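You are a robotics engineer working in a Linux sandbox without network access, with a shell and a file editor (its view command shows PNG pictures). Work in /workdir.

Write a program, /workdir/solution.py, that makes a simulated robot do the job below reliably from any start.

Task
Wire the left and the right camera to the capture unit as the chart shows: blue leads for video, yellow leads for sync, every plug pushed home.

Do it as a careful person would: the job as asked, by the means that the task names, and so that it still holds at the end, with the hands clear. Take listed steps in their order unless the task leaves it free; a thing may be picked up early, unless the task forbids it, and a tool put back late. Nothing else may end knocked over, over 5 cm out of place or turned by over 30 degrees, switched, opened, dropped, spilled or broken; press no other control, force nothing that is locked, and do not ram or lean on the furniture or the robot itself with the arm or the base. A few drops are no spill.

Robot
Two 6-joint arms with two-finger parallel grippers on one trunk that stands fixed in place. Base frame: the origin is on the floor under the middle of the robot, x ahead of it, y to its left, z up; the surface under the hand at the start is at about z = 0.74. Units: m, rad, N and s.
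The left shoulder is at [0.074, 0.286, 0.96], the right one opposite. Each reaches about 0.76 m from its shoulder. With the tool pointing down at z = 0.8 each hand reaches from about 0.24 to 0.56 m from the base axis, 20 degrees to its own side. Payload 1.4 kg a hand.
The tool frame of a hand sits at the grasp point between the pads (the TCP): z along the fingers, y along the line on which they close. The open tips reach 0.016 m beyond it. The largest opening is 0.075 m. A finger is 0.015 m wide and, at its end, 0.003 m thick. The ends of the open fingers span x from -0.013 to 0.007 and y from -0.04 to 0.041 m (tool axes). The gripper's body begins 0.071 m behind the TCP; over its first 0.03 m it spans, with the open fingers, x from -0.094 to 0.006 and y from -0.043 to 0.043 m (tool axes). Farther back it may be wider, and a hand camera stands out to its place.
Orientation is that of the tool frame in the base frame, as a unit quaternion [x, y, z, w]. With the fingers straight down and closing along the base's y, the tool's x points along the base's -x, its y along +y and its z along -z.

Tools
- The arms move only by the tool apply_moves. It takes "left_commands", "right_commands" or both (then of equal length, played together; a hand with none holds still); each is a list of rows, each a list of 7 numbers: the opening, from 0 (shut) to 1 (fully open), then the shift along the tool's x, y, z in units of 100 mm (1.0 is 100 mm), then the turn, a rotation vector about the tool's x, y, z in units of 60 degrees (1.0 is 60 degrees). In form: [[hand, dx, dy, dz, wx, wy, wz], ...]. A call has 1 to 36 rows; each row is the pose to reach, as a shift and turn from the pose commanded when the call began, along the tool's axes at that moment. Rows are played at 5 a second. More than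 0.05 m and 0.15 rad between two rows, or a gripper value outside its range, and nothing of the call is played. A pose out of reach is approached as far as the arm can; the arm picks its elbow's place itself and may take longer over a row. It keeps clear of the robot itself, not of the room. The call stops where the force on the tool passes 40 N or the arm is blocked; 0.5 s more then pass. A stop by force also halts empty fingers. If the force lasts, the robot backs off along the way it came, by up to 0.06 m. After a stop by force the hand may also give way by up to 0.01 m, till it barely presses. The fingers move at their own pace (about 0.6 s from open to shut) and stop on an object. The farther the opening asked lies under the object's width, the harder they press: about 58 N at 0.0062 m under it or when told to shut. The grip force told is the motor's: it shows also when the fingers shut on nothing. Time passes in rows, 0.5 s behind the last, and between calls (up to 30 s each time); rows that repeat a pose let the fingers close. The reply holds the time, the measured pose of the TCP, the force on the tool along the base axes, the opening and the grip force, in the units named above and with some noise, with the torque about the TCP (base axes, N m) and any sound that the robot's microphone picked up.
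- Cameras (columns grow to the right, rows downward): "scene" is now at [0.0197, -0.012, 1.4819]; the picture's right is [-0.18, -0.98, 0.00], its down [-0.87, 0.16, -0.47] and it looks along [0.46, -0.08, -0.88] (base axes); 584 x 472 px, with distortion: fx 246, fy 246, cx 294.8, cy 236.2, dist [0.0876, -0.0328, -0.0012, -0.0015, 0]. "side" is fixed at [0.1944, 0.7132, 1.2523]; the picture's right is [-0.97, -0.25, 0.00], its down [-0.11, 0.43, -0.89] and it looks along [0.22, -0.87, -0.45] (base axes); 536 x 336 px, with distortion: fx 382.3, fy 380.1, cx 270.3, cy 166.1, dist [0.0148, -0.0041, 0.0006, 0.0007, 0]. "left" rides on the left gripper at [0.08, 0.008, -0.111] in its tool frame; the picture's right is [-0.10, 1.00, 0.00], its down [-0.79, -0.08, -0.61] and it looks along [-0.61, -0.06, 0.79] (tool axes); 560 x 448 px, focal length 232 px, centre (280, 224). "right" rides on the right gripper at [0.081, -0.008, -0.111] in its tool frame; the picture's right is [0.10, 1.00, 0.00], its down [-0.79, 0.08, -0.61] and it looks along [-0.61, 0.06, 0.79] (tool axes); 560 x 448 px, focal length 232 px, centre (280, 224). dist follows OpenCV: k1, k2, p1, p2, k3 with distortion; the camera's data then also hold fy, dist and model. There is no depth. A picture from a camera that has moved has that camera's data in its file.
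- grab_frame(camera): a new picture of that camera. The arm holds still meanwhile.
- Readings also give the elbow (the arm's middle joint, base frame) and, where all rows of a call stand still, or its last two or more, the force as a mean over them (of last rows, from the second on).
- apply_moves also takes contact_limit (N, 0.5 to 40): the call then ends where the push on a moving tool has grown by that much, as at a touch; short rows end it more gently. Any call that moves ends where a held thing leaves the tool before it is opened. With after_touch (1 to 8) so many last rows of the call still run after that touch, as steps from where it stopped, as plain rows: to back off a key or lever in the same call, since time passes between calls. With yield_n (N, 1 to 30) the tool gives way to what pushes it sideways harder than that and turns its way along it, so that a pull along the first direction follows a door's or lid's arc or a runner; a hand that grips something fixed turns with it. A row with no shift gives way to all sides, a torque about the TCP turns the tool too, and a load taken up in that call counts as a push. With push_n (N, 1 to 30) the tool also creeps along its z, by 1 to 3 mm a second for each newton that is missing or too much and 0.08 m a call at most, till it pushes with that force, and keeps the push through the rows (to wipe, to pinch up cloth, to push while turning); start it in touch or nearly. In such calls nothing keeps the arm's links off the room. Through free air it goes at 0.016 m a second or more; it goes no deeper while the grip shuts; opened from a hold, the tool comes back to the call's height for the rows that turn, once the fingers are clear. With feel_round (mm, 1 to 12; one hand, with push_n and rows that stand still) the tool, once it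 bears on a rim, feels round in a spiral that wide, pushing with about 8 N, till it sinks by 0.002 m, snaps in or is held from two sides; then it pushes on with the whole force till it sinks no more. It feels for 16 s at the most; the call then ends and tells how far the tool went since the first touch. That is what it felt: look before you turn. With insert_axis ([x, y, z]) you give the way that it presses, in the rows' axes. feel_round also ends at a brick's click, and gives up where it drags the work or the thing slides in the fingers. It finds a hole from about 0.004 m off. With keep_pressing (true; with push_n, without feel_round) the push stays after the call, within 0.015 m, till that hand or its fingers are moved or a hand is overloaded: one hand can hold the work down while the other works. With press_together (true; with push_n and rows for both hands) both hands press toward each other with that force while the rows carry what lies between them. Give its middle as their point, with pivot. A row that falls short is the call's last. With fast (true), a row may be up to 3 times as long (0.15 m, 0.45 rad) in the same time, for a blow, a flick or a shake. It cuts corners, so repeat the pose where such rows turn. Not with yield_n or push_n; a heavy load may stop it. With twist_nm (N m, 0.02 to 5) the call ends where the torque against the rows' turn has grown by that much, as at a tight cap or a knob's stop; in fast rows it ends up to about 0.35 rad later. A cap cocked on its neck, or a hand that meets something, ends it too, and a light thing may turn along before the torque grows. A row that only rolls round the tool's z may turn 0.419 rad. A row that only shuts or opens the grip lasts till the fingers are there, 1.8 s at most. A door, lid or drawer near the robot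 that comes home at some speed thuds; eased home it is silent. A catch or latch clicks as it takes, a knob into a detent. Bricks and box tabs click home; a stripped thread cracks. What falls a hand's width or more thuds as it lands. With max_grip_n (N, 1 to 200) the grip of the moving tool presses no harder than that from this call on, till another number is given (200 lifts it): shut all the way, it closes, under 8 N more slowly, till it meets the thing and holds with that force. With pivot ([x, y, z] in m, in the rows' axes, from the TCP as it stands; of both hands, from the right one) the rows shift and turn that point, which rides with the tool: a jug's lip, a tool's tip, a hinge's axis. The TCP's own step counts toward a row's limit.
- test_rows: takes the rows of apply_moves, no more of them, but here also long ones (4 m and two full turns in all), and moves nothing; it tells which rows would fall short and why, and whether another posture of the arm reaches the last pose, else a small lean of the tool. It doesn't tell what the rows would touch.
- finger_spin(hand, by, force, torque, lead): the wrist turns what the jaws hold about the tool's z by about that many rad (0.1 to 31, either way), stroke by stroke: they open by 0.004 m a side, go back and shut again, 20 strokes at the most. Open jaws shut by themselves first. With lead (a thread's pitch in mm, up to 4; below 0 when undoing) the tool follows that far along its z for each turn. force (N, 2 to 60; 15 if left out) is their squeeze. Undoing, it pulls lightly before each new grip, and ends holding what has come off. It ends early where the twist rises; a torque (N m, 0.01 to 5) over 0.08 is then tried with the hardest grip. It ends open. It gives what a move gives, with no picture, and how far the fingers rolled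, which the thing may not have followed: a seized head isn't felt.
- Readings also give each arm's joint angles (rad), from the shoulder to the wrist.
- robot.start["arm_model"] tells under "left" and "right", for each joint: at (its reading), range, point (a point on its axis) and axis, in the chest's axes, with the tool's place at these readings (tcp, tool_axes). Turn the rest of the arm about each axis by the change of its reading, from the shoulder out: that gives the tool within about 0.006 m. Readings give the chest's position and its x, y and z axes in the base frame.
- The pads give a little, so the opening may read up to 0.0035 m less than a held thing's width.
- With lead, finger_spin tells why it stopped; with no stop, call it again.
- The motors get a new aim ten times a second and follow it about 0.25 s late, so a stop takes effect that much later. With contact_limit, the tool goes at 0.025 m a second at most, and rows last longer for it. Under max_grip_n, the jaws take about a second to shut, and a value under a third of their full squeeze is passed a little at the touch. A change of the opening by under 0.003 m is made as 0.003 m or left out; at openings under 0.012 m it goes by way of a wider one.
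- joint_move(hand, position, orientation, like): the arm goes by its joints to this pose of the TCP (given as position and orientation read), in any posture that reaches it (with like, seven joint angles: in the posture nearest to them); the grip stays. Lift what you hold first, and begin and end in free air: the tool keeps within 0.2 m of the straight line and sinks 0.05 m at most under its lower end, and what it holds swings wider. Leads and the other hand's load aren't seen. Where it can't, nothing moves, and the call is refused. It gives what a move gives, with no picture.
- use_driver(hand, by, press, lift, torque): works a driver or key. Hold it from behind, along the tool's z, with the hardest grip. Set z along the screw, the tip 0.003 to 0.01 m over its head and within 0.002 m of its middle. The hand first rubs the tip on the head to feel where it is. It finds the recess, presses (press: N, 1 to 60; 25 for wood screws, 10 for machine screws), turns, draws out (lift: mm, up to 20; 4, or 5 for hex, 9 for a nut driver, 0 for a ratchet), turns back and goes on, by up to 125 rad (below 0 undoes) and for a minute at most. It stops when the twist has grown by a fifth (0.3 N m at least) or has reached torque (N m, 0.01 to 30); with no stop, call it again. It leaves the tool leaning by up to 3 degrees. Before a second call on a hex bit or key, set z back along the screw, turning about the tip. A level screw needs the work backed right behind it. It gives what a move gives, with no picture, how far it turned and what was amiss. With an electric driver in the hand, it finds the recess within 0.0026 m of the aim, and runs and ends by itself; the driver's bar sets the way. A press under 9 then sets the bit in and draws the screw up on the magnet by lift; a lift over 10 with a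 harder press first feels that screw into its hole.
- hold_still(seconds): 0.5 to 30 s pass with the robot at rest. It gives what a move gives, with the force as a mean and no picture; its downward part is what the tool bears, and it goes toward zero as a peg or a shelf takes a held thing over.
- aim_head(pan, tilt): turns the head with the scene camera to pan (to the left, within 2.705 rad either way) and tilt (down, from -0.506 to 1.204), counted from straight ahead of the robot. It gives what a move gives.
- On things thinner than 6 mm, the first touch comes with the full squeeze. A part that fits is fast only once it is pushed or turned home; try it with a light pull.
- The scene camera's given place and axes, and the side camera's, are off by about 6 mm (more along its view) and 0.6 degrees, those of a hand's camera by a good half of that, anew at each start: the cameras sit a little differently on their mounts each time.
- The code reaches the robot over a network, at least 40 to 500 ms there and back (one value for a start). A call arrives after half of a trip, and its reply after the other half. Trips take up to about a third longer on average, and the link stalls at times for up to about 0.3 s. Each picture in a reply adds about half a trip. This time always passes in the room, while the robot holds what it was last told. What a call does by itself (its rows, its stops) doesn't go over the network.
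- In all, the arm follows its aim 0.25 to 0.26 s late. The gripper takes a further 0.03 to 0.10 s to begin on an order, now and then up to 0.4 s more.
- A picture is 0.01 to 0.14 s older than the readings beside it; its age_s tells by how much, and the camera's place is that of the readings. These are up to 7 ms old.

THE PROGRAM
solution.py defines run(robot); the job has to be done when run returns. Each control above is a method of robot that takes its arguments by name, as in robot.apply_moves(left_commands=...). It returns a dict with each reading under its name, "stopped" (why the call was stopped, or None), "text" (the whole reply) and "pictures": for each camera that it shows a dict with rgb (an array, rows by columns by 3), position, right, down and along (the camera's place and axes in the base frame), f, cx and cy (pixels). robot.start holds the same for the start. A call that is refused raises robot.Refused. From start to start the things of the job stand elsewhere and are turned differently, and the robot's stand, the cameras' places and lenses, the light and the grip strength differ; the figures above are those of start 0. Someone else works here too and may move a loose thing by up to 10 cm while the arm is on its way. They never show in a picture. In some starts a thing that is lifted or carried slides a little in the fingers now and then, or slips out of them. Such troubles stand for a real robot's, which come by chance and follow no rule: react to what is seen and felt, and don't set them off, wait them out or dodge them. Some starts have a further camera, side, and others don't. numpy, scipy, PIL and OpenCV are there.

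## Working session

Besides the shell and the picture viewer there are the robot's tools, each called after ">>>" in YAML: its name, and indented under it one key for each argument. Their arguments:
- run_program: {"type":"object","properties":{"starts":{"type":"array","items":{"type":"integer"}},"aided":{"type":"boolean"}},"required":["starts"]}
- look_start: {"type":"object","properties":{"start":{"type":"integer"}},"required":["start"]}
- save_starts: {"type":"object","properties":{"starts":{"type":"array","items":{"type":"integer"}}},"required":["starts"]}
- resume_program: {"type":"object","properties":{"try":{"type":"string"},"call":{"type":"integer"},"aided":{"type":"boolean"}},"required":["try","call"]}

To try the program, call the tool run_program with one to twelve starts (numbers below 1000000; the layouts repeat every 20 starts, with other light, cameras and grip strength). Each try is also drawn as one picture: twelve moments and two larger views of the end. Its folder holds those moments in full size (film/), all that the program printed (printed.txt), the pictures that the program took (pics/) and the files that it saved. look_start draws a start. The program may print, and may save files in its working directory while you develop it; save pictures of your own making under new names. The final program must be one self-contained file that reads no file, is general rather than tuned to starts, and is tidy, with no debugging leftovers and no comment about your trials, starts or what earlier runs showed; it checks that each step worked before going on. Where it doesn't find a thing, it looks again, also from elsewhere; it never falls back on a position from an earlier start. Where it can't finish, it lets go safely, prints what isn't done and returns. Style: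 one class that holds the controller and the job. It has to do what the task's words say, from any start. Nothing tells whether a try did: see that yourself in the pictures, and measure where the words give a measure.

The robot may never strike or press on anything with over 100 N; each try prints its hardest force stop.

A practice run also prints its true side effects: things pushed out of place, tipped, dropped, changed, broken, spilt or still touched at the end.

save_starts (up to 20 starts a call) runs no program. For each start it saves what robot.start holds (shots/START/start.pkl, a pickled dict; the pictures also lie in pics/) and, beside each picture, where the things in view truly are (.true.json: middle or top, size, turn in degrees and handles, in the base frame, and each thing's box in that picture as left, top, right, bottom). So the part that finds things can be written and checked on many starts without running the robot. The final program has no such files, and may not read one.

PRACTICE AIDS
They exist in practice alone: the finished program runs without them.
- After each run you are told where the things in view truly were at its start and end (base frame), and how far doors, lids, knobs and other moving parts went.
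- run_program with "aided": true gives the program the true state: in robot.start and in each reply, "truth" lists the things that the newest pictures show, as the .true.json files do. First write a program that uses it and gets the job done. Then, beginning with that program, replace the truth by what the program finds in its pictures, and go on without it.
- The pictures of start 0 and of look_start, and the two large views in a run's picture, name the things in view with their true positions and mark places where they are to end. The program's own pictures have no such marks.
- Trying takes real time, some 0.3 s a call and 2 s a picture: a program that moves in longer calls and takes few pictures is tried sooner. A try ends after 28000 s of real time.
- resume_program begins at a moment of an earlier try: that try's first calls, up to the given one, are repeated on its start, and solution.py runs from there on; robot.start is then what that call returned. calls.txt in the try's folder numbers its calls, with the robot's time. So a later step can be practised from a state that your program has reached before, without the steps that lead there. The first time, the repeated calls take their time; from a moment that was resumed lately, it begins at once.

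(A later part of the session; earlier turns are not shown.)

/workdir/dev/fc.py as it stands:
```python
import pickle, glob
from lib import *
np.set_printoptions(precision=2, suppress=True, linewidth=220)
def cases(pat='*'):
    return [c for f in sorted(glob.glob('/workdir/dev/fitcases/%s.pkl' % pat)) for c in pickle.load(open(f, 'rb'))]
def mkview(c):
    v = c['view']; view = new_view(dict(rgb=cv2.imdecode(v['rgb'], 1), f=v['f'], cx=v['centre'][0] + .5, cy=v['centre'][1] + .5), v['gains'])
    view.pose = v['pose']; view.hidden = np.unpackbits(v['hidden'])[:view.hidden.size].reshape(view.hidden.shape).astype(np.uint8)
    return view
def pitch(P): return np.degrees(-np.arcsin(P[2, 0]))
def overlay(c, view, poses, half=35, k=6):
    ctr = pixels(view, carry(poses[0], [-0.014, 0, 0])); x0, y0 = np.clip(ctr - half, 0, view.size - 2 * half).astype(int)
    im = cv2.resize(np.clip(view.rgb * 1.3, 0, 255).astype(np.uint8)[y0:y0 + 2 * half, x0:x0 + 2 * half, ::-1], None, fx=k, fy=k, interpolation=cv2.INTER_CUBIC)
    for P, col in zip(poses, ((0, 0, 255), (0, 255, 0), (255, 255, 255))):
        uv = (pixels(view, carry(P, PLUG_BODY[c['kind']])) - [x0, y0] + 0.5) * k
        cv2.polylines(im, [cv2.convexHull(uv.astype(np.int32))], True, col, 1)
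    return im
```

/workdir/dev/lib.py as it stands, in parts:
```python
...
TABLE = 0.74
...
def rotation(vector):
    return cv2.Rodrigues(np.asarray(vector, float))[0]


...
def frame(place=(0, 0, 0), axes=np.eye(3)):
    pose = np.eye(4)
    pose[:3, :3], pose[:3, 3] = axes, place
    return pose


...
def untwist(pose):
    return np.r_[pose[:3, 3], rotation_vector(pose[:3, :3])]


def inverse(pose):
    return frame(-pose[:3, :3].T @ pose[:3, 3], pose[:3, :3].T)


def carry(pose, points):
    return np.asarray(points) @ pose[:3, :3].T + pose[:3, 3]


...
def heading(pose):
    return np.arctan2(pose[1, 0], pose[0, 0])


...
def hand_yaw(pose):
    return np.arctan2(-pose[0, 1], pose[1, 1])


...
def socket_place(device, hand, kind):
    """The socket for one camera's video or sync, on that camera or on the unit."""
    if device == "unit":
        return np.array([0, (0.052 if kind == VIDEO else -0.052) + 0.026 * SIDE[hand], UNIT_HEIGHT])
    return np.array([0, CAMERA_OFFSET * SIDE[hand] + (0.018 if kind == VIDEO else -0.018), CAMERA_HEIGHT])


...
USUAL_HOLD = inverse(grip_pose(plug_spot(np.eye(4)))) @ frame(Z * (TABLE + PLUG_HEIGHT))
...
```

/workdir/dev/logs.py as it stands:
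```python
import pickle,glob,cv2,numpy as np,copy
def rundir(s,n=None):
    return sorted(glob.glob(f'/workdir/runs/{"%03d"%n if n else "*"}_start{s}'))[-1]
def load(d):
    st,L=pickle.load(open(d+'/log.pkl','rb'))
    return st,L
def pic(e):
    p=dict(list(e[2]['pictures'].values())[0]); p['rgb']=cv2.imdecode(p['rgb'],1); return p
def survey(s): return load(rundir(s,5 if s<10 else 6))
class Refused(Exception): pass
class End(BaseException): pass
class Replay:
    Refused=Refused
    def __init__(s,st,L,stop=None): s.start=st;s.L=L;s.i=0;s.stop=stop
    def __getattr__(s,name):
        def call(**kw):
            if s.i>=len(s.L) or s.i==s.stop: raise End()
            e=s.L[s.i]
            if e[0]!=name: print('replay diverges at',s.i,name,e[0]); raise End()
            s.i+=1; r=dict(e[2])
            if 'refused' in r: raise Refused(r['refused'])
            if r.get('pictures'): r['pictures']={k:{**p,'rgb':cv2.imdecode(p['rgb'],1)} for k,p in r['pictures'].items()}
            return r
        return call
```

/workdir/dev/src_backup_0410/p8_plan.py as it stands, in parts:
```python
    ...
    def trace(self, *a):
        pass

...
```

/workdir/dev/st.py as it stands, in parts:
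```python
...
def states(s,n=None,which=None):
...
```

View /workdir/view/a.png

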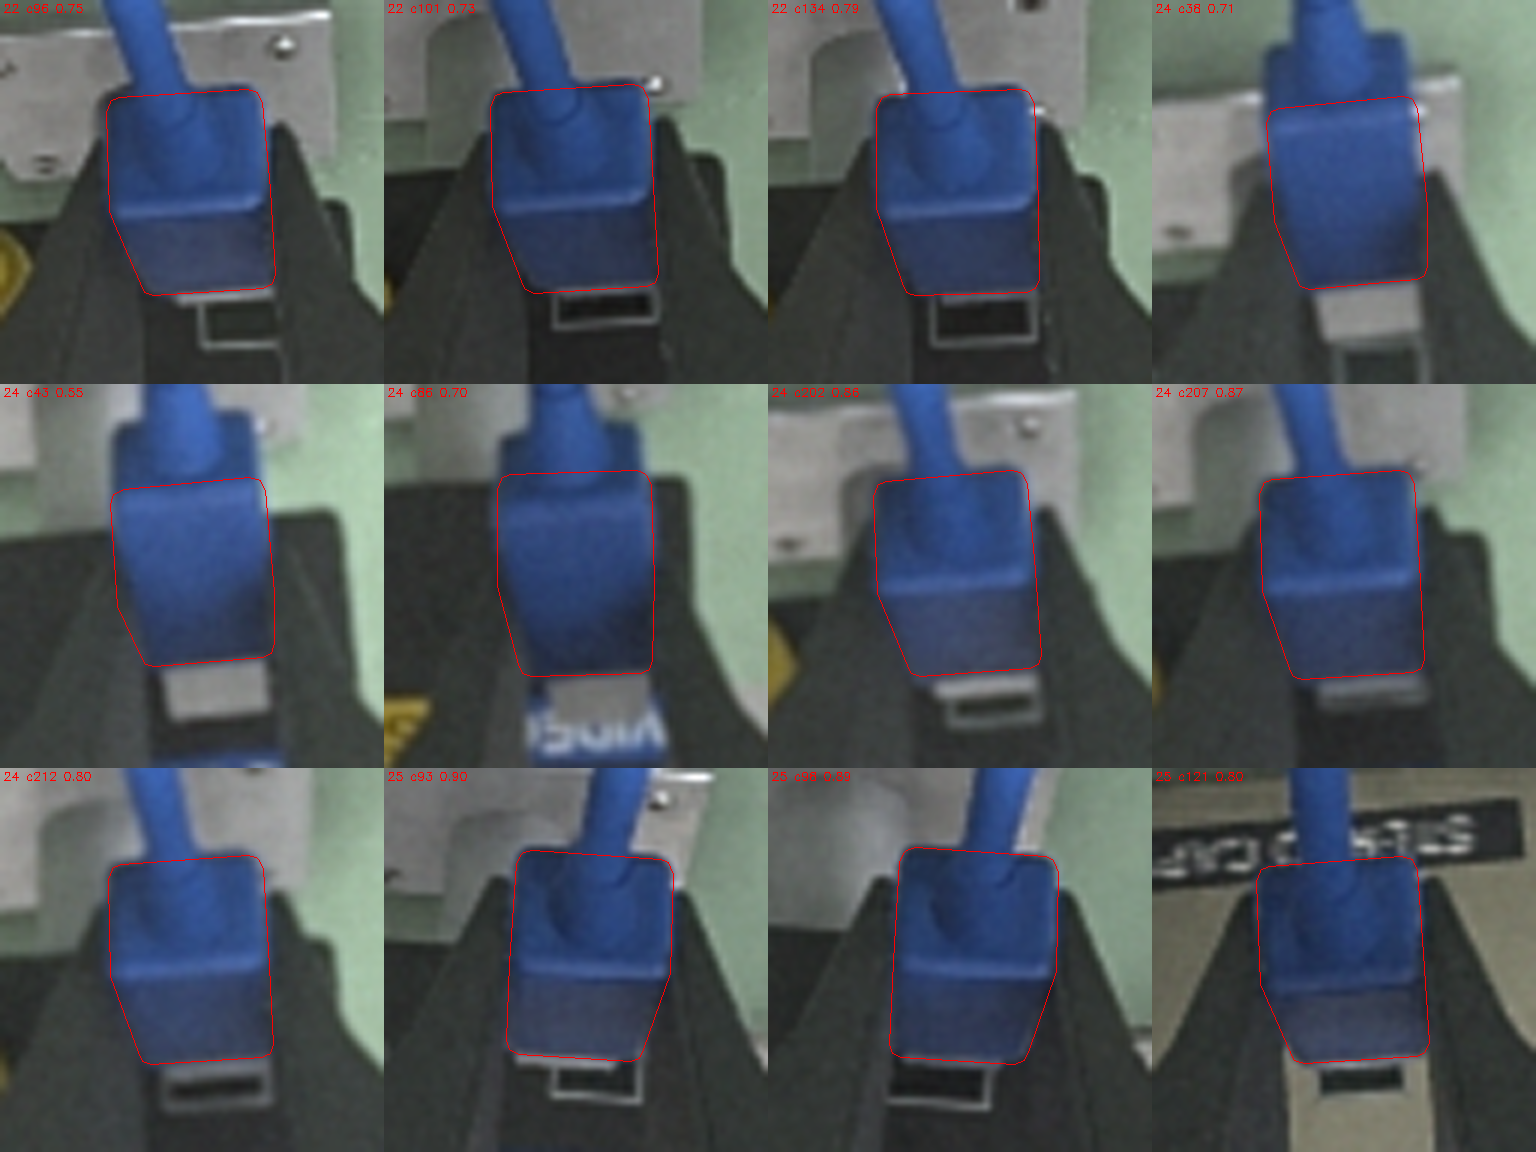

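```bash
cd /workdir/dev && cat > t41.py <<'E'
from fc import *
import re,glob,os
rows=[]
for f in sorted(glob.glob('fitcases/*.pkl')):
    n,s=map(int,os.path.basename(f)[:-4].split('_'))
    tr=[l.split() for l in open('/workdir/runs/%03d_start%d/trace.txt'%(n,s))]
    raw=open('/workdir/runs/%03d_start%d/trace.txt'%(n,s)).read().split('\n')
    for c in pickle.load(open(f,'rb')):
        if c['what']!='held' or c['truth'] is None: continue
        i=next((i for i,t in enumerate(tr) if t[0]==str(c['c']) and t[1]=='held'),None)
        if i is None or i+1>=len(tr) or tr[i+1][1]!='stroke': continue
        P=[]
        for k in range(i+2,len(tr)):
            if tr[k][1]!='push': break
            v=list(map(float,re.search(r'\[(.*)\]',raw[k]).group(1).split())); P.append((int(tr[k][2]),v[0],tr[k][-1]=='True'))
        j=max(k for k in range(i) if tr[k][1]=='PLUG'); sock=re.search(r"\((.*?)\) (\w+)",raw[j])
        t=c['truth']; ty=(t['yaw']+90+90)%180-90
        out='miss' if len(P)==1 else 'OK%d'%(len(P)-1) if P[-1][2] else 'JAM'
        rows.append((c['kind'],sock.group(2),sock.group(1)[1:4],n,s,c['c'],90-t['tilt'],pitch(c['fit']),ty,np.degrees(heading(c['fit'])),np.degrees(hand_yaw(c['tool'])),out,[p[1] for p in P],t['centre']))
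for r in sorted(rows,key=lambda r:r[:3]):
    if r[11]!='OK1': print(*r[:6],'pitch %d %.1f yaw %d %.1f hand %.1f'%r[6:11],*r[11:])
for k in (0,1):
  for h in ('left','right'):
    for d in ('cam','uni'):
      A=np.array([r[6:11] for r in rows if r[:3]==(k,h,d) and r[11]=='OK1' and abs(r[6])<20])
      if len(A): print(k,h,d,len(A),'true pitch',A[:,0].mean().round(1),A[:,0].std().round(1),'fit',A[:,1].mean().round(1),'err',(A[:,0]-A[:,1]).mean().round(1),(A[:,0]-A[:,1]).std().round(1),'yaw true',A[:,2].mean().round(1),'true-fit',(A[:,2]-A[:,3]).mean().round(1),(A[:,2]-A[:,3]).std().round(1),'true-hand',(A[:,2]-A[:,4]).mean().round(1),(A[:,2]-A[:,4]).std().round(1))
E
python t41.py
```

```text
0 left cam 24 6 161 pitch -4 -1.3 yaw 1 2.9 hand 2.8 OK2 [6.7, 10.4, 12.8] [0.45, 0.198, 0.801]
0 left cam 24 12 381 pitch -2 -0.0 yaw 0 -2.0 hand -0.8 OK2 [6.9, 9.0, 12.8] [0.449, 0.247, 0.801]
0 left cam 26 22 101 pitch -1 -0.6 yaw 2 0.1 hand 2.3 miss [0.7] [0.447, 0.349, 0.801]
0 left cam 26 22 106 pitch 0 0.1 yaw 3 0.1 hand 2.7 miss [0.8] [0.448, 0.349, 0.8]
0 left cam 26 22 115 pitch -2 -1.9 yaw 3 0.3 hand 3.1 miss [1.1] [0.448, 0.349, 0.8]
0 left cam 26 22 120 pitch 1 0.6 yaw 3 0.2 hand 3.1 miss [1.0] [0.447, 0.349, 0.802]
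0 left cam 26 22 125 pitch 0 0.4 yaw 3 0.3 hand 3.3 miss [1.3] [0.447, 0.349, 0.798]
0 left cam 26 22 134 pitch 1 1.0 yaw 3 0.3 hand 3.5 JAM [6.7, 8.2, 8.1, 8.4, 9.0, 9.1, 11.4, 10.3, 10.1, 10.0, -13.4] [0.447, 0.348, 0.8]
0 left cam 26 24 43 pitch -28 2.1 yaw 1 0.4 hand 2.2 miss [1.5] [0.449, 0.246, 0.798]
0 left cam 26 24 48 pitch -30 -1.3 yaw 1 -0.4 hand 1.8 miss [2.1] [0.449, 0.248, 0.796]
0 left cam 26 24 57 pitch -28 -0.6 yaw 1 0.4 hand 2.3 JAM [2.7, 4.5, 4.7, 4.0, 3.8, 4.0, 4.1, -13.5] [0.45, 0.248, 0.797]
0 left cam 26 24 77 pitch -28 1.4 yaw 2 0.4 hand 2.5 miss [1.7] [0.449, 0.248, 0.798]
0 left cam 26 24 82 pitch -29 0.7 yaw 2 0.6 hand 2.5 miss [2.0] [0.45, 0.248, 0.795]
0 left cam 26 24 91 pitch -23 5.1 yaw 2 0.3 hand 3.1 miss [1.2] [0.449, 0.248, 0.797]
0 left cam 26 24 96 pitch -28 0.8 yaw 2 1.0 hand 3.0 miss [1.3] [0.449, 0.25, 0.797]
0 left cam 26 24 101 pitch -29 -0.4 yaw 1 0.2 hand 2.3 JAM [2.2, 5.3, 5.4, 4.6, 4.8, 4.1, 4.8, -13.6] [0.449, 0.246, 0.796]
0 left cam 26 24 207 pitch -4 -1.3 yaw 1 -0.6 hand 0.5 miss [1.9] [0.449, 0.248, 0.801]
0 left cam 26 24 212 pitch -3 0.1 yaw 2 0.5 hand 1.7 JAM [2.5, 8.1, 8.5, 9.1, 8.9, 9.2, 9.1, 7.2, -11.9] [0.447, 0.248, 0.8]
0 left cam 26 24 239 pitch -5 -1.8 yaw 1 0.2 hand 1.2 miss [1.3] [0.447, 0.248, 0.801]
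0 left cam 26 24 244 pitch -2 0.1 yaw 1 0.4 hand 1.6 JAM [5.9, 7.6, 8.5, 8.0, 8.4, 8.3, 8.3, 7.5, 7.1, -12.9] [0.446, 0.25, 0.801]
0 left cam 26 24 268 pitch -3 0.3 yaw 1 0.4 hand 1.4 JAM [4.9, 7.7, 8.4, 8.1, 8.2, 8.5, 8.5, 7.3, -9.0] [0.448, 0.248, 0.799]
0 left cam 26 24 295 pitch -5 -2.6 yaw 1 0.6 hand 1.5 miss [1.0] [0.448, 0.249, 0.801]
0 left cam 26 24 300 pitch -3 0.2 yaw 1 0.6 hand 1.5 miss [0.4] [0.447, 0.25, 0.8]
0 left cam 26 24 305 pitch -3 1.2 yaw 0 -0.3 hand 1.0 JAM [4.5, 6.9, 7.7, 7.6, 7.7, 7.8, 7.6, 6.8, 6.4, -12.1] [0.447, 0.246, 0.8]
0 left cam 26 24 358 pitch -3 -1.2 yaw 1 -0.3 hand 0.7 OK3 [6.4, 9.0, 11.4, 13.0] [0.448, 0.248, 0.801]
0 left cam 26 25 223 pitch 0 0.8 yaw 0 -0.6 hand -0.4 miss [1.3] [0.497, 0.349, 0.801]
0 left cam 26 28 157 pitch -1 1.0 yaw 1 -0.1 hand 0.6 OK2 [7.3, 9.2, 13.2] [0.499, 0.298, 0.802]
0 left uni 24 7 175 pitch -1 -0.1 yaw 0 -2.9 hand -2.9 miss [0.7] [0.498, 0.116, 0.795]
0 left uni 24 11 396 pitch 0 1.0 yaw 0 0.3 hand 0.1 miss [0.7] [0.448, -0.03, 0.795]
0 left uni 26 27 153 pitch -4 -2.7 yaw 1 -2.6 hand -0.7 miss [0.8] [0.497, 0.114, 0.796]
0 left uni 26 28 187 pitch -1 0.7 yaw 0 0.1 hand 0.5 miss [0.8] [0.499, 0.117, 0.796]
0 left uni 26 28 192 pitch -1 0.1 yaw 0 -0.2 hand 0.1 miss [0.7] [0.497, 0.117, 0.796]
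0 left uni 26 28 201 pitch 0 1.1 yaw 0 -0.0 hand 0.1 miss [0.7] [0.497, 0.118, 0.795]
0 left uni 26 30 224 pitch -1 0.4 yaw 0 2.0 hand 1.8 miss [0.8] [0.498, 0.168, 0.797]
0 right cam 24 4 233 pitch 1 0.0 yaw 0 0.8 hand 1.4 OK4 [6.5, 9.2, 9.1, 10.3, 12.9] [0.448, -0.231, 0.801]
0 right cam 24 7 209 pitch 1 -3.8 yaw 0 -3.1 hand -3.9 JAM [6.4, 7.9, 7.9, 7.8, 8.1, 8.7, 9.5, 8.2, -10.5] [0.496, -0.182, 0.8]
0 right cam 24 11 42 pitch -2 -1.4 yaw -1 -0.5 hand -1.2 miss [0.8] [0.447, -0.333, 0.798]
0 right cam 24 15 70 pitch 0 0.2 yaw -1 2.5 hand 2.6 miss [-0.1] [0.498, -0.322, 0.8]
0 right cam 24 15 75 pitch 0 -0.5 yaw 0 2.5 hand 2.6 miss [-0.1] [0.496, -0.323, 0.801]
0 right cam 24 15 84 pitch -1 -2.0 yaw 0 3.7 hand 3.2 miss [-0.2] [0.499, -0.323, 0.802]
0 right cam 24 15 89 pitch 1 1.1 yaw -1 2.1 hand 1.7 miss [-0.0] [0.496, -0.322, 0.801]
0 right cam 24 15 94 pitch 0 -0.2 yaw -1 2.3 hand 2.1 miss [-0.1] [0.497, -0.322, 0.799]
0 right cam 24 15 103 pitch 0 -0.1 yaw 0 2.6 hand 2.7 miss [0.1] [0.497, -0.32, 0.8]
0 right cam 24 15 108 pitch 0 -1.2 yaw 0 2.4 hand 2.7 miss [0.1] [0.498, -0.319, 0.8]
0 right cam 24 15 113 pitch 1 0.2 yaw 0 3.3 hand 2.8 miss [0.2] [0.497, -0.323, 0.801]
0 right cam 24 15 206 pitch -1 -10.8 yaw 0 3.0 hand 1.8 miss [1.4] [0.496, -0.334, 0.801]
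0 right cam 24 15 211 pitch 10 -3.0 yaw -1 1.9 hand 1.2 miss [0.3] [0.497, -0.334, 0.802]
0 right cam 24 15 220 pitch 15 15.8 yaw 0 2.7 hand 2.1 miss [0.8] [0.498, -0.333, 0.802]
0 right cam 24 16 281 pitch -2 -12.4 yaw 0 -0.2 hand -2.1 JAM [3.4, 4.7, 4.5, 4.2, 4.4, 4.9, 5.4, 4.6, 4.2, -10.9] [0.498, -0.282, 0.801]
0 right cam 26 20 306 pitch -3 -2.4 yaw 0 -0.6 hand -2.7 OK3 [4.7, 10.9, 11.1, 13.1] [0.451, -0.332, 0.803]
0 right cam 26 24 420 pitch 0 -0.7 yaw 0 0.6 hand 0.5 JAM [7.2, 8.5, 8.4, 8.9, 8.5, 9.2, 9.6, -10.7] [0.445, -0.232, 0.799]
0 right cam 26 31 43 pitch 0 0.3 yaw 0 -0.6 hand -1.7 miss [0.2] [0.446, -0.334, 0.799]
0 right cam 26 31 48 pitch 0 0.4 yaw 0 -0.6 hand -1.9 miss [0.5] [0.447, -0.335, 0.8]
0 right uni 24 6 190 pitch -1 0.4 yaw -1 2.4 hand 1.8 miss [0.1] [0.445, 0.014, 0.794]
0 right uni 24 6 195 pitch -1 0.5 yaw 0 2.6 hand 2.3 miss [0.4] [0.446, 0.016, 0.794]
0 right uni 24 9 69 pitch -2 0.6 yaw 1 -0.1 hand -0.4 OK2 [7.1, 9.0, 12.4] [0.446, 0.015, 0.794]
0 right uni 24 14 272 pitch 0 -8.3 yaw 0 1.3 hand 0.7 JAM [4.0, 6.3, 7.1, 7.2, 7.7, 8.5, 8.3, 6.4, 6.4, 6.2, -6.8] [0.498, 0.016, 0.797]
0 right uni 24 14 295 pitch 7 6.1 yaw -1 0.4 hand -0.2 miss [1.2] [0.497, 0.016, 0.796]
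0 right uni 24 16 148 pitch -2 0.5 yaw 0 -1.2 hand -1.2 OK2 [6.7, 8.9, 13.0] [0.497, 0.017, 0.795]
0 right uni 26 20 245 pitch -1 -0.4 yaw -1 -1.4 hand -3.0 miss [0.7] [0.448, -0.036, 0.797]
0 right uni 26 26 194 pitch 0 1.2 yaw 0 2.6 hand 3.0 miss [1.6] [0.446, 0.015, 0.795]
0 right uni 26 26 199 pitch -1 -0.4 yaw 0 2.3 hand 2.9 miss [0.6] [0.447, 0.016, 0.796]
0 right uni 26 27 221 pitch 0 1.5 yaw 0 -2.3 hand -3.2 miss [0.4] [0.499, 0.066, 0.797]
0 right uni 26 31 437 pitch -1 -0.7 yaw -1 -0.7 hand -0.8 miss [1.4] [0.45, -0.033, 0.799]
0 right uni 26 31 442 pitch -1 0.2 yaw -1 -0.9 hand -1.0 miss [1.5] [0.447, -0.033, 0.797]
1 left cam 24 9 309 pitch 0 -0.3 yaw 0 0.6 hand 0.5 miss [1.5] [0.448, 0.211, 0.799]
1 right cam 24 6 236 pitch 0 -2.4 yaw 0 2.6 hand 2.9 miss [0.4] [0.45, -0.32, 0.801]
1 right cam 24 6 241 pitch 1 -1.0 yaw 1 2.5 hand 3.0 OK3 [7.5, 9.7, 9.6, 13.2] [0.449, -0.32, 0.802]
1 right cam 24 9 104 pitch 1 -1.9 yaw 1 0.0 hand 1.0 miss [1.4] [0.447, -0.267, 0.799]
1 right cam 24 9 109 pitch 2 0.4 yaw 1 1.1 hand 1.3 miss [1.5] [0.447, -0.269, 0.8]
1 right cam 24 9 118 pitch 3 1.2 yaw 0 0.2 hand 0.2 miss [-0.2] [0.448, -0.269, 0.8]
1 right cam 24 15 342 pitch 1 -0.4 yaw 0 2.7 hand 2.1 OK2 [7.7, 9.7, 13.7] [0.497, -0.368, 0.803]
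1 right cam 26 20 125 pitch 1 -0.1 yaw -1 -2.4 hand -2.5 miss [1.2] [0.446, -0.369, 0.8]
1 right cam 26 20 130 pitch 1 -0.8 yaw 0 -1.9 hand -2.1 miss [1.2] [0.448, -0.368, 0.8]
1 right cam 26 21 124 pitch 0 -1.9 yaw 0 -0.3 hand -0.6 miss [0.9] [0.445, -0.218, 0.797]
1 right cam 26 21 129 pitch 2 0.3 yaw -1 -0.8 hand -1.0 OK2 [7.9, 12.1, 13.6] [0.446, -0.219, 0.799]
1 right cam 26 22 213 pitch 1 -1.5 yaw 0 0.4 hand 0.1 OK3 [7.3, 9.5, 9.6, 14.0] [0.445, -0.168, 0.798]
1 right cam 26 24 533 pitch 1 -1.4 yaw 0 0.6 hand 0.7 OK3 [7.4, 9.8, 9.6, 13.5] [0.448, -0.269, 0.802]
1 right cam 26 25 157 pitch 1 -0.5 yaw -1 -0.6 hand -0.8 miss [0.5] [0.497, -0.168, 0.799]
1 right uni 24 4 375 pitch 10 -3.3 yaw 6 0.7 hand 0.5 miss [0.9] [0.447, -0.088, 0.797]
1 right uni 24 4 380 pitch 13 -0.2 yaw 7 0.2 hand 0.1 miss [0.8] [0.448, -0.088, 0.798]
1 right uni 24 4 389 pitch 14 -1.7 yaw 8 0.4 hand 0.3 miss [0.6] [0.449, -0.088, 0.799]
1 right uni 24 4 394 pitch 15 1.2 yaw 8 0.1 hand 0.2 miss [1.4] [0.448, -0.089, 0.799]
1 right uni 24 4 399 pitch 14 1.6 yaw 8 0.6 hand 0.4 miss [0.3] [0.448, -0.088, 0.796]
1 right uni 24 4 408 pitch 14 -0.7 yaw 8 0.4 hand 0.4 miss [0.7] [0.449, -0.09, 0.798]
1 right uni 24 4 413 pitch 15 -0.7 yaw 8 0.3 hand 0.7 miss [0.5] [0.447, -0.087, 0.799]
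1 right uni 24 4 418 pitch 15 -0.0 yaw 9 0.9 hand 1.2 miss [0.8] [0.449, -0.09, 0.798]
1 right uni 24 4 502 pitch 8 5.8 yaw 4 0.0 hand 0.5 miss [-1.2] [0.449, -0.09, 0.795]
1 right uni 24 6 619 pitch 1 -1.1 yaw 0 2.8 hand 2.1 miss [1.8] [0.447, -0.136, 0.795]
1 right uni 24 11 288 pitch 1 -0.2 yaw 1 -0.4 hand -0.6 miss [1.3] [0.448, -0.187, 0.794]
1 right uni 24 12 263 pitch 19 19.2 yaw -5 -1.4 hand -1.6 miss [-3.5] [0.451, -0.036, 0.789]
1 right uni 24 12 268 pitch 0 0.9 yaw 0 -1.3 hand -0.7 miss [-3.4] [0.452, -0.037, 0.797]
1 right uni 26 26 70 pitch 0 -1.4 yaw 0 2.4 hand 2.1 miss [0.2] [0.447, -0.085, 0.796]
0 left cam 18 true pitch -1.2 1.0 fit -0.0 err -1.1 0.7 yaw true 0.2 true-fit 0.2 1.8 true-hand -0.1 1.7
0 left uni 21 true pitch -0.9 0.8 fit 0.3 err -1.2 0.6 yaw true 0.2 true-fit -0.1 1.8 true-hand -0.5 1.6
0 right cam 20 true pitch -0.2 1.2 fit 0.2 err -0.4 0.7 yaw true -0.3 true-fit -0.4 1.8 true-hand -0.2 1.9
0 right uni 21 true pitch -0.2 1.3 fit 0.3 err -0.5 1.0 yaw true -0.4 true-fit -0.3 1.9 true-hand 0.3 1.9
1 left cam 23 true pitch -0.2 0.8 fit -0.9 err 0.7 0.6 yaw true 0.1 true-fit 0.0 1.8 true-hand -0.3 1.7
1 left uni 21 true pitch -0.7 0.8 fit -0.9 err 0.2 0.6 yaw true 0.4 true-fit 0.6 1.5 true-hand 0.2 1.6
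1 right cam 18 true pitch 0.1 1.1 fit -1.0 err 1.1 0.9 yaw true 0.2 true-fit 0.3 1.6 true-hand 0.4 1.7
1 right uni 25 true pitch 0.2 1.0 fit -0.6 err 0.8 0.6 yaw true 0.2 true-fit -0.2 1.9 true-hand -0.1 1.8
```

```bash
cd /workdir/dev && cat > hc.py <<'E'
"""held cases with truth in the rig's frame"""
from fc import *
import re,glob,os,json
from logs import *
def held_cases(pat='*'):
    out=[]
    for f in sorted(glob.glob('/workdir/dev/fitcases/%s.pkl'%pat)):
        n,s=map(int,os.path.basename(f)[:-4].split('_')); d=rundir(s,n)
        raw=open(d+'/trace.txt').read().split('\n'); tr=[l.split() for l in raw if l]
        rig=pickle.load(open(d+'/states.pkl','rb'))[0]['rig']
        rx=0.48 if rig[0,3]<0.505 else 0.53; ry=round((rig[1,3]+0.01)/0.05)*0.05-0.01
        for c in pickle.load(open(f,'rb')):
            if c['what']!='held' or c['truth'] is None: continue
            i=next((i for i,t in enumerate(tr) if t[0]==str(c['c']) and t[1]=='held'),None)
            if i is None or i+1>=len(tr): continue
            P=[]
            for k in range(i+2,len(tr)):
                if tr[k][1]!='push': break
                v=list(map(float,re.search(r'\[(.*)\]',raw[k]).group(1).split())); P.append((int(tr[k][2]),v,tr[k][-1]=='True'))
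            j=max(k for k in range(i) if tr[k][1]=='PLUG'); m=re.search(r"\('(\w+)', '(\w+)', (\d)\) (\w+)",raw[j])
            sock=(m.group(1),m.group(2),int(m.group(3)))
            t=c['truth']; ty=(t['yaw']+90+90)%180-90
            # true rig y: the layout's grid
            ys=np.arange(-0.31,0.3,0.05); ry=ys[np.abs(ys+socket_place(*sock)[1]-t['centre'][1]).argmin()]
            mouth=rig@frame(socket_place(*sock))
            T=frame(np.array(t['centre'])-[rx,ry,TABLE]-socket_place(*sock),rotation(Z*np.radians(ty))@rotation(Y*np.radians(90-t['tilt'])))@frame(X*0.0075)
            c.update(n=n,hand=m.group(4),sock=sock,mouth=mouth,T=T,P=P,first=tr[i-1][1]=='shut',next=tr[i+1][1],
                     stroke=list(map(float,re.findall(r'\[(.*?)\]',raw[i+1])[1].split())) if tr[i+1][1]=='stroke' else None,
                     out=None if tr[i+1][1]!='stroke' else 'miss' if len(P)==1 else 'OK%d'%(len(P)-1) if P[-1][2] else 'JAM')
            out.append(c)
    return out
def err(c,pose):
    F=inverse(c['mouth'])@pose; T=c['T']
    return np.r_[(carry(T,-X*0.0075)-carry(F,-X*0.0075))*1000, pitch(T)-pitch(F), np.degrees(heading(T)-heading(F)), (carry(T,X*0.013)-carry(F,X*0.013))[1:]*1000]
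E
cat > t42.py <<'E'
from hc import *
C=[c for c in held_cases() if c['out'] and abs(pitch(c['T']))<7]
print('err = true-fit: x y z pitch yaw tipy tipz')
for k in (0,1):
  for h in ('left','right'):
    for d in ('camera','unit'):
      for o in ('OK1','miss'):
        S=[c for c in C if (c['kind'],c['hand'],c['sock'][0],c['out'])==(k,h,d,o)]
        if S:
            A=np.array([np.r_[err(c,c['fit']),np.degrees(heading(c['T'])-hand_yaw(inverse(c['mouth'])@c['tool']))] for c in S]); print(k,h,d,o,len(S),np.median(A,0),A.std(0))
print()
for c in C:
    if c['out']!='OK1':
        e=err(c,c['fit']); print(c['kind'],c['hand'],c['sock'][0],c['n'],c['s'],c['c'],c['out'],e,'stroke',c['stroke'][:3],'true tip',(np.array(c['stroke'][1:3])+e[5:]).round(1),'push',c['P'][0][1][:3])
E
python t42.py
```

```text
err = true-fit: x y z pitch yaw tipy tipz
0 left camera OK1 18 [-0.27 -0.25 -0.61 -1.13  0.09 -0.18 -0.1  -0.2 ] [0.52 0.22 0.36 0.67 0.49 0.3  0.5  0.71]
0 left camera miss 10 [-0.1   0.41 -0.4  -0.63  2.24  1.38 -0.    0.23] [0.43 0.42 0.17 1.34 1.15 0.77 0.46 0.32]
0 left unit OK1 21 [ 0.14 -0.3  -0.31 -1.18  0.14 -0.29  0.17 -0.24] [0.24 0.26 0.32 0.62 0.54 0.38 0.45 0.44]
0 left unit miss 7 [ 0.15 -0.61 -0.42 -1.11 -0.16 -0.45  0.09 -0.2 ] [0.24 0.32 0.19 0.25 0.34 0.29 0.22 0.42]
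0 right camera OK1 20 [-0.07 -0.12 -0.32 -0.37 -0.17 -0.27 -0.34 -0.11] [0.35 0.25 0.32 0.73 0.47 0.31 0.44 0.63]
0 right camera miss 12 [-0.16 11.08 -0.12  0.13 -0.51 10.83 -0.24 -0.14] [0.33 5.43 0.37 2.71 0.44 5.4  0.99 0.66]
0 right unit OK1 21 [ 0.01 -0.29 -0.36 -0.61 -0.16 -0.53 -0.06  0.08] [0.24 0.35 0.37 0.98 0.72 0.54 0.55 0.46]
0 right unit miss 8 [-0.06 -0.42 -0.58 -1.19 -0.69 -0.49 -0.1  -0.19] [0.35 0.27 0.31 0.43 0.59 0.39 0.41 0.39]
1 left camera OK1 23 [-0.33  0.06 -0.29  0.77  0.09 -0.02 -0.54 -0.09] [0.27 0.34 0.25 0.61 0.83 0.49 0.21 0.6 ]
1 left camera miss 1 [ 0.02 -0.21 -0.17  0.31 -0.24 -0.3  -0.28 -0.19] [0. 0. 0. 0. 0. 0. 0. 0.]
1 left unit OK1 21 [-0.38 -0.27 -0.51  0.37  0.22 -0.05 -0.62  0.08] [0.37 0.31 0.3  0.59 0.5  0.36 0.35 0.28]
1 right camera OK1 18 [-0.62 -0.31 -0.12  1.25  0.07 -0.28 -0.59  0.25] [0.36 0.33 0.4  0.88 0.4  0.33 0.32 0.31]
1 right camera miss 8 [-0.59 -0.51 -0.38  1.82  0.02 -0.45 -1.04  0.03] [0.29 0.44 0.33 0.53 0.57 0.34 0.35 0.26]
1 right unit OK1 25 [-0.66 -0.27 -0.07  0.84  0.14 -0.15 -0.36  0.25] [0.29 0.31 0.33 0.59 0.49 0.39 0.43 0.53]
1 right unit miss 4 [-0.01  0.02 -0.57  1.32  0.48  0.34 -0.62  0.58] [1.58 0.58 0.41 1.14 0.42 0.57 0.55 0.42]

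0 right camera 24 4 233 OK4 [ 0.13  0.29  0.01  0.99 -0.29  0.18 -0.35] stroke [1.7, 0.7, 0.5] true tip [0.9 0.1] push [6.5, 0.5, 0.6]
0 left camera 24 6 161 OK2 [ 0.81 -0.12 -0.71 -2.74  0.82  0.17  0.28] stroke [1.8, 0.2, -0.3] true tip [ 0.4 -0. ] push [6.7, -0.1, -0.1]
0 right unit 24 6 190 miss [-0.39 -0.73 -0.07 -1.43 -0.69 -0.98  0.44] stroke [-2.4, -4.3, -3.6] true tip [-5.3 -3.2] push [0.1, -3.6, -2.6]
0 right unit 24 6 195 miss [ 0.37 -0.09 -0.64 -1.49  0.12 -0.05 -0.1 ] stroke [0.0, -2.1, -2.9] true tip [-2.1 -3. ] push [0.4, -2.1, -4.1]
1 right camera 24 6 236 miss [ 0.04 -0.96 -0.54  2.4   0.13 -0.92 -1.4 ] stroke [-0.1, -1.0, -2.6] true tip [-1.9 -4. ] push [0.4, -0.8, -4.4]
1 right camera 24 6 241 OK3 [-0.48 -1.18 -0.08  2.02  1.23 -0.74 -0.8 ] stroke [0.9, -0.2, 0.2] true tip [-0.9 -0.6] push [7.5, 0.1, 1.0]
1 right unit 24 6 619 miss [-0.21  0.82 -0.89  2.12 -0.05  0.8  -1.65] stroke [1.3, -0.2, -0.1] true tip [ 0.6 -1.8] push [1.8, -0.4, -0.2]
0 left unit 24 7 175 miss [ 0.16 -0.26 -0.56 -0.91 -0.17 -0.32 -0.23] stroke [0.4, -1.8, -1.8] true tip [-2.1 -2. ] push [0.7, -1.6, -3.0]
0 right camera 24 7 209 JAM [-0.47  0.   -0.27  4.77 -0.    0.   -1.97] stroke [2.2, 0.9, 1.9] true tip [ 0.9 -0.1] push [6.4, 0.5, 2.1]
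0 right unit 24 9 69 OK2 [ 0.05 -0.31  0.09 -2.56  1.45  0.21  1.01] stroke [2.0, -0.5, -0.7] true tip [-0.3  0.3] push [7.1, -0.3, -0.7]
1 right camera 24 9 104 miss [-0.57 -0.89  0.11  2.92  1.3  -0.43 -0.94] stroke [1.4, -0.3, 0.1] true tip [-0.7 -0.8] push [1.4, -0.3, -0.0]
1 right camera 24 9 109 miss [-0.61 -1.43  0.16  1.58  0.25 -1.34 -0.41] stroke [0.9, 0.3, -0.5] true tip [-1.  -0.9] push [1.5, 0.2, 0.1]
1 right camera 24 9 118 miss [-0.4  -0.67 -0.71  1.82  0.12 -0.62 -1.36] stroke [0.2, 0.3, -1.6] true tip [-0.3 -3. ] push [-0.2, 0.2, -3.0]
1 left camera 24 9 309 miss [ 0.02 -0.21 -0.17  0.31 -0.24 -0.3  -0.28] stroke [1.3, 0.4, -0.2] true tip [ 0.1 -0.5] push [1.5, 0.7, -0.4]
0 right camera 24 11 42 miss [-0.14 -0.02 -0.79 -0.64 -0.82 -0.31 -0.56] stroke [0.6, -2.3, -1.4] true tip [-2.6 -2. ] push [0.8, -2.1, -2.9]
1 right unit 24 11 288 miss [ 0.19  0.08 -0.47  1.24  1.02  0.45 -0.92] stroke [0.9, 0.2, -0.3] true tip [ 0.6 -1.2] push [1.3, 0.2, -0.4]
0 left unit 24 11 396 miss [-0.12 -0.01 -0.27 -1.02 -0.58 -0.22  0.09] stroke [0.7, -2.9, 0.4] true tip [-3.1  0.5] push [0.7, -2.9, -0.3]
1 right unit 24 12 268 miss [ 3.55 -0.03 -0.67 -0.94  0.74  0.23 -0.33] stroke [-3.3, -2.1, -5.5] true tip [-1.9 -5.8] push [-3.4, -2.0, -7.5]
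0 left camera 24 12 381 OK2 [ 0.22 -0.5  -0.95 -1.97  1.44  0.02 -0.24] stroke [1.5, -0.6, -0.6] true tip [-0.6 -0.8] push [6.9, -0.8, -0.2]
0 right unit 24 14 272 JAM [-0.16 -1.07 -2.7   8.31 -0.56 -1.27 -5.66] stroke [2.8, 1.2, 3.5] true tip [-0.1 -2.2] push [4.0, 1.0, 5.0]
0 right camera 24 15 70 miss [ 0.3  11.36 -0.12 -0.22 -0.96 11.02 -0.04] stroke [-0.2, -0.9, -1.7] true tip [10.1 -1.7] push [-0.1, -1.0, -6.5]
0 right camera 24 15 75 miss [-0.67 11.06  0.08  0.54  0.07 11.08 -0.11] stroke [-0.0, -1.1, -1.5] true tip [10.  -1.6] push [-0.1, -1.1, -6.8]
0 right camera 24 15 84 miss [ 0.08 11.09  0.18  0.99 -1.15 10.68 -0.17] stroke [-0.2, -1.6, -2.9] true tip [ 9.1 -3.1] push [-0.2, -1.6, -7.2]
0 right camera 24 15 89 miss [ 0.04 11.68 -0.03 -0.06 -0.55 11.48 -0.01] stroke [-0.2, -1.1, -0.1] true tip [10.4 -0.1] push [-0.0, -0.6, -4.5]
0 right camera 24 15 94 miss [-0.33 11.14 -0.19  0.16 -0.75 10.87 -0.25] stroke [-0.0, -1.0, -3.6] true tip [ 9.9 -3.8] push [-0.1, -1.0, -5.0]
0 right camera 24 15 103 miss [-0.26 11.8   0.47  0.1  -0.01 11.79  0.43] stroke [0.1, -0.5, -1.9] true tip [11.3 -1.5] push [0.1, -0.1, -5.0]
0 right camera 24 15 108 miss [-0.18 11.66  0.19  1.16  0.18 11.72 -0.23] stroke [0.4, 2.0, -0.4] true tip [13.7 -0.6] push [0.1, 1.9, -7.2]
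0 right camera 24 15 113 miss [-0.87 11.08 -0.13  0.8  -0.78 10.8  -0.41] stroke [-0.0, -2.5, -1.5] true tip [ 8.3 -1.9] push [0.2, 0.0, -3.6]
0 right camera 24 15 206 miss [ 0.23 -0.21 -0.18  9.79 -0.47 -0.38 -3.67] stroke [1.0, 0.8, 1.7] true tip [ 0.4 -2. ] push [1.4, 0.9, 1.6]
1 right camera 24 15 342 OK2 [-0.96 -0.29  0.31  1.36 -0.18 -0.35 -0.17] stroke [2.2, 0.7, 0.5] true tip [0.3 0.3] push [7.7, 0.7, 0.7]
0 right unit 24 16 148 OK2 [-0.36 -0.44 -0.33 -2.48 -0.17 -0.5   0.56] stroke [1.8, -0.3, -0.6] true tip [-0.8 -0. ] push [6.7, 0.0, -0.5]
0 right camera 24 16 281 JAM [ 0.02 -0.58 -0.36 10.4  -1.12 -0.97 -4.05] stroke [2.2, 0.5, 4.0] true tip [-0.5 -0.1] push [3.4, 0.6, 3.9]
1 right camera 26 20 125 miss [-0.51 -0.21 -0.23  1.06 -0.64 -0.44 -0.61] stroke [0.9, 0.1, -0.1] true tip [-0.3 -0.7] push [1.2, 0.1, 0.1]
1 right camera 26 20 130 miss [-0.81 -0.25 -0.58  1.82 -0.08 -0.27 -1.23] stroke [0.9, -0.1, -0.2] true tip [-0.4 -1.4] push [1.2, 0.2, -0.6]
0 right unit 26 20 245 miss [ 0.   -0.69 -0.84 -0.64 -1.62 -1.27 -0.61] stroke [0.1, -1.9, -1.5] true tip [-3.2 -2.1] push [0.7, -2.7, -2.2]
0 right camera 26 20 306 OK3 [ 0.17 -0.03 -0.33 -0.6  -1.4  -0.53 -0.12] stroke [2.1, 0.3, 0.8] true tip [-0.2  0.7] push [4.7, -0.2, 1.0]
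1 right camera 26 21 124 miss [-0.74 -0.35 -0.    1.9  -0.3  -0.46 -0.68] stroke [0.5, 0.0, -0.7] true tip [-0.5 -1.4] push [0.9, 0.1, -0.7]
1 right camera 26 21 129 OK2 [-0.3  -0.9  -0.51  1.69 -0.77 -1.18 -1.11] stroke [1.7, 0.1, 0.6] true tip [-1.1 -0.5] push [7.9, 0.2, 1.1]
0 left camera 26 22 101 miss [ 0.43  1.05 -0.41 -0.42  2.48  1.94 -0.26] stroke [0.7, 0.6, -2.2] true tip [ 2.5 -2.5] push [0.7, 0.6, -2.4]
0 left camera 26 22 106 miss [-0.59  0.37 -0.22 -0.06  3.42  1.59 -0.2 ] stroke [0.6, 0.3, -2.2] true tip [ 1.9 -2.4] push [0.8, 0.2, -2.4]
0 left camera 26 22 115 miss [ 0.22  0.6  -0.61 -0.09  3.19  1.74 -0.58] stroke [0.8, 0.3, -1.0] true tip [ 2.  -1.6] push [1.1, -0.1, -2.0]
0 left camera 26 22 120 miss [-0.28  1.09 -0.3   0.4   3.36  2.29 -0.44] stroke [1.2, 0.2, 0.5] true tip [2.5 0.1] push [1.0, -0.5, -2.3]
0 left camera 26 22 125 miss [-1.13  0.48 -0.47 -0.42  3.28  1.65 -0.32] stroke [1.2, -0.6, -2.8] true tip [ 1.1 -3.1] push [1.3, -0.6, -2.7]
0 left camera 26 22 134 JAM [-0.16  0.28 -0.13  0.02  3.26  1.45 -0.14] stroke [2.8, -1.6, 0.3] true tip [-0.2  0.2] push [6.7, -1.6, 0.1]
1 right camera 26 22 213 OK3 [-0.44 -0.17 -0.22  2.49  0.15 -0.12 -1.11] stroke [1.1, 0.1, -0.3] true tip [-0.  -1.4] push [7.3, -0.1, 0.5]
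0 left camera 26 24 207 miss [-0.09  0.45 -0.69 -2.74  2.    1.17  0.29] stroke [1.7, -0.2, -1.6] true tip [ 1.  -1.3] push [1.9, -0.2, -3.0]
0 left camera 26 24 212 JAM [-0.29  0.44 -0.49 -3.06  1.87  1.11  0.61] stroke [1.3, -0.3, -0.7] true tip [ 0.8 -0.1] push [2.5, -0.4, -1.1]
0 left camera 26 24 239 miss [-0.22  0.22 -0.38 -3.17  1.17  0.64  0.75] stroke [0.9, 0.4, -1.0] true tip [ 1.  -0.3] push [1.3, 0.5, -2.9]
0 left camera 26 24 244 JAM [-0.37  0.44 -0.54 -2.07  0.96  0.79  0.2 ] stroke [1.0, 0.0, 0.6] true tip [0.8 0.8] push [5.9, -0.6, -0.8]
0 left camera 26 24 268 JAM [-0.66  0.51  0.42 -3.34  1.01  0.87  1.62] stroke [0.3, 0.5, -2.9] true tip [ 1.4 -1.3] push [4.9, -0.6, -1.1]
0 left camera 26 24 295 miss [ 0.28 -0.26 -0.52 -2.45  0.84  0.04  0.35] stroke [0.8, 0.1, -1.0] true tip [ 0.1 -0.6] push [1.0, 0.3, -2.9]
0 left camera 26 24 300 miss [ 0.    0.28 -0.38 -3.17  0.76  0.56  0.75] stroke [0.1, 1.4, -1.2] true tip [ 2.  -0.4] push [0.4, 1.5, -4.1]
0 left camera 26 24 305 JAM [-0.2   0.02 -0.54 -4.24  0.74  0.28  0.97] stroke [1.7, -1.6, -1.2] true tip [-1.3 -0.2] push [4.5, -0.8, -1.5]
0 left camera 26 24 358 OK3 [ 0.55  0.53 -0.63 -1.78  1.68  1.12  0.  ] stroke [1.7, -0.3, -0.2] true tip [ 0.8 -0.2] push [6.4, -0.7, -0.1]
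0 right camera 26 24 420 JAM [-0.5  -0.03 -0.3   0.72 -0.21 -0.11 -0.56] stroke [1.7, 0.9, 0.5] true tip [ 0.8 -0.1] push [7.2, 0.3, 0.7]
1 right camera 26 24 533 OK3 [-0.36 -0.67 -0.32  2.37 -0.2  -0.75 -1.17] stroke [1.8, 0.3, 1.2] true tip [-0.4  0. ] push [7.4, 0.3, 1.2]
1 right camera 26 25 157 miss [-1.   -0.08 -0.6   1.52 -0.56 -0.28 -1.14] stroke [0.3, 2.2, -2.5] true tip [ 1.9 -3.6] push [0.5, 2.2, -5.3]
0 left camera 26 25 223 miss [-0.11 -0.16 -0.1  -0.83  0.39 -0.02  0.19] stroke [0.1, 1.8, -0.9] true tip [ 1.8 -0.7] push [1.3, 0.3, -2.1]
1 right unit 26 26 70 miss [-0.23 -0.8   0.21  1.41  0.22 -0.73 -0.29] stroke [0.1, -0.2, -1.8] true tip [-0.9 -2.1] push [0.2, -2.2, -4.8]
0 right unit 26 26 194 miss [-0.46 -0.18 -0.73 -1.21 -0.04 -0.19 -0.3 ] stroke [-0.5, -2.2, -1.2] true tip [-2.4 -1.5] push [1.6, -0.7, -1.9]
0 right unit 26 26 199 miss [-0.13 -0.55 -0.26 -0.58  0.29 -0.45 -0.05] stroke [-0.0, -2.5, -2.9] true tip [-3. -3.] push [0.6, -2.6, -4.9]
0 left unit 26 27 153 miss [-0.39 -0.66 -0.51 -1.28  0.58 -0.45 -0.05] stroke [0.0, -2.9, -2.3] true tip [-3.4 -2.3] push [0.8, -2.6, -3.1]
0 right unit 26 27 221 miss [ 0.16 -0.29 -0.21 -1.46 -0.69 -0.54  0.31] stroke [-0.2, -1.1, -0.3] true tip [-1.6  0. ] push [0.4, -0.9, -0.3]
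0 left camera 26 28 157 OK2 [-0.29 -0.42 -0.52 -1.98  1.06 -0.04  0.19] stroke [2.0, 0.5, -0.2] true tip [ 0.5 -0. ] push [7.3, 0.1, -0.6]
0 left unit 26 28 187 miss [ 0.39 -0.61 -0.42 -1.71 -0.16 -0.67  0.2 ] stroke [0.1, -1.6, -0.6] true tip [-2.3 -0.4] push [0.8, -1.4, -3.0]
0 left unit 26 28 192 miss [ 0.15 -0.62 -0.69 -1.08  0.15 -0.57 -0.3 ] stroke [0.2, -1.7, -0.5] true tip [-2.3 -0.8] push [0.7, -2.0, -1.8]
0 left unit 26 28 201 miss [ 0.24  0.06 -0.06 -1.11 -0.02  0.06  0.34] stroke [0.4, -2.0, -2.7] true tip [-1.9 -2.4] push [0.7, -1.5, -2.8]
0 left unit 26 30 224 miss [ 0.08 -0.82 -0.3  -1.37 -0.25 -0.91  0.19] stroke [0.4, -0.9, -1.5] true tip [-1.8 -1.3] push [0.8, -1.1, -3.1]
0 right camera 26 31 43 miss [-0.01  0.09 -0.8  -0.29 -0.02  0.08 -0.7 ] stroke [0.0, -2.0, -2.3] true tip [-1.9 -3. ] push [0.2, -2.1, -2.9]
0 right camera 26 31 48 miss [-0.17 -0.43 -0.5  -0.41 -0.   -0.43 -0.35] stroke [0.2, -2.2, -1.9] true tip [-2.6 -2.2] push [0.5, -0.9, -2.9]
0 right unit 26 31 437 miss [ 0.44 -0.05 -1.02 -0.33 -0.97 -0.39 -0.9 ] stroke [0.2, -1.1, -1.3] true tip [-1.5 -2.2] push [1.4, -0.5, -1.7]
0 right unit 26 31 442 miss [-0.51 -0.66 -0.53 -1.18 -0.76 -0.93 -0.11] stroke [0.4, -1.3, -0.9] true tip [-2.2 -1. ] push [1.5, -0.5, -1.1]
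```

```bash
cd /workdir/dev && cat > t43.py <<'E'
from hc import *
C=held_cases()
hp=lambda H:np.degrees(untwist(inverse(USUAL_HOLD)@H)[4])
G=[]
for c in C:
    if c['first'] or not G: G.append([])
    G[-1].append(c)
for k in (0,1):
    A=[]
    for g in G:
        if g[0]['kind']!=k or len(g)<2: continue
        r=[]
        for c in g[:2]:
            T=c['mouth']@c['T']; ti=inverse(c['tool'])
            r+=[hp(ti@T),hp(ti@c['plug']),hp(ti@c['fit'])]
        A.append(r)
    A=np.array(A); ok=np.abs(A[:,3]-A[:,1])<6
    print(k,len(A),ok.sum(),'slid',(A[~ok,3]-A[~ok,1]).round(0))
    A=A[ok]
    for name,d in (('true2',A[:,3]),('true2-initial',A[:,3]-A[:,1]),('true1-initial',A[:,0]-A[:,1]),('true1-fit1',A[:,0]-A[:,2]),('true2-true1',A[:,3]-A[:,0]),('true2-fit2',A[:,3]-A[:,5]),('true2-mix',A[:,3]-(A[:,5]+A[:,1])/2)):
        print('  ',name,np.percentile(d,[0,5,25,50,75,95,100]),d.std().round(2))
E
python t43.py
```

```text
0 93 92 slid [-19.]
   true2 [-4.08 -2.47 -0.69 -0.15  0.31  1.89  3.38] 1.22
   true2-initial [-5.39 -3.44 -1.95 -1.15 -0.44  1.82  5.17] 1.67
   true1-initial [-4.75 -3.53 -1.92 -1.19 -0.28  1.79  4.63] 1.67
   true1-fit1 [-3.8  -2.55 -1.29 -0.7   0.06  0.98  3.05] 1.15
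   true2-true1 [-0.92 -0.8  -0.44 -0.06  0.2   0.66  0.87] 0.44
   true2-fit2 [-2.74 -2.31 -1.48 -0.87 -0.33  1.67 10.39] 2.12
   true2-mix [-3.94 -2.34 -1.63 -1.06 -0.33  1.36  4.52] 1.36
1 97 94 slid [13. 12. 17.]
   true2 [-9.86 -1.07 -0.5   0.06  0.66  9.78 14.13] 3.32
   true2-initial [-5.04 -2.97 -1.59 -1.16 -0.36  0.74  5.9 ] 1.44
   true1-initial [-5.18 -2.93 -1.57 -1.01 -0.49  0.93  6.48] 1.49
   true1-fit1 [-2.98 -1.27 -0.62 -0.04  0.57  1.69 19.46] 2.55
   true2-true1 [-1.07 -0.73 -0.4  -0.03  0.31  0.5   0.73] 0.42
   true2-fit2 [-2.1  -0.55  0.37  0.76  1.34  2.23 13.26] 1.51
   true2-mix [-3.45 -1.29 -0.51 -0.16  0.34  0.97  6.74] 1.13
```

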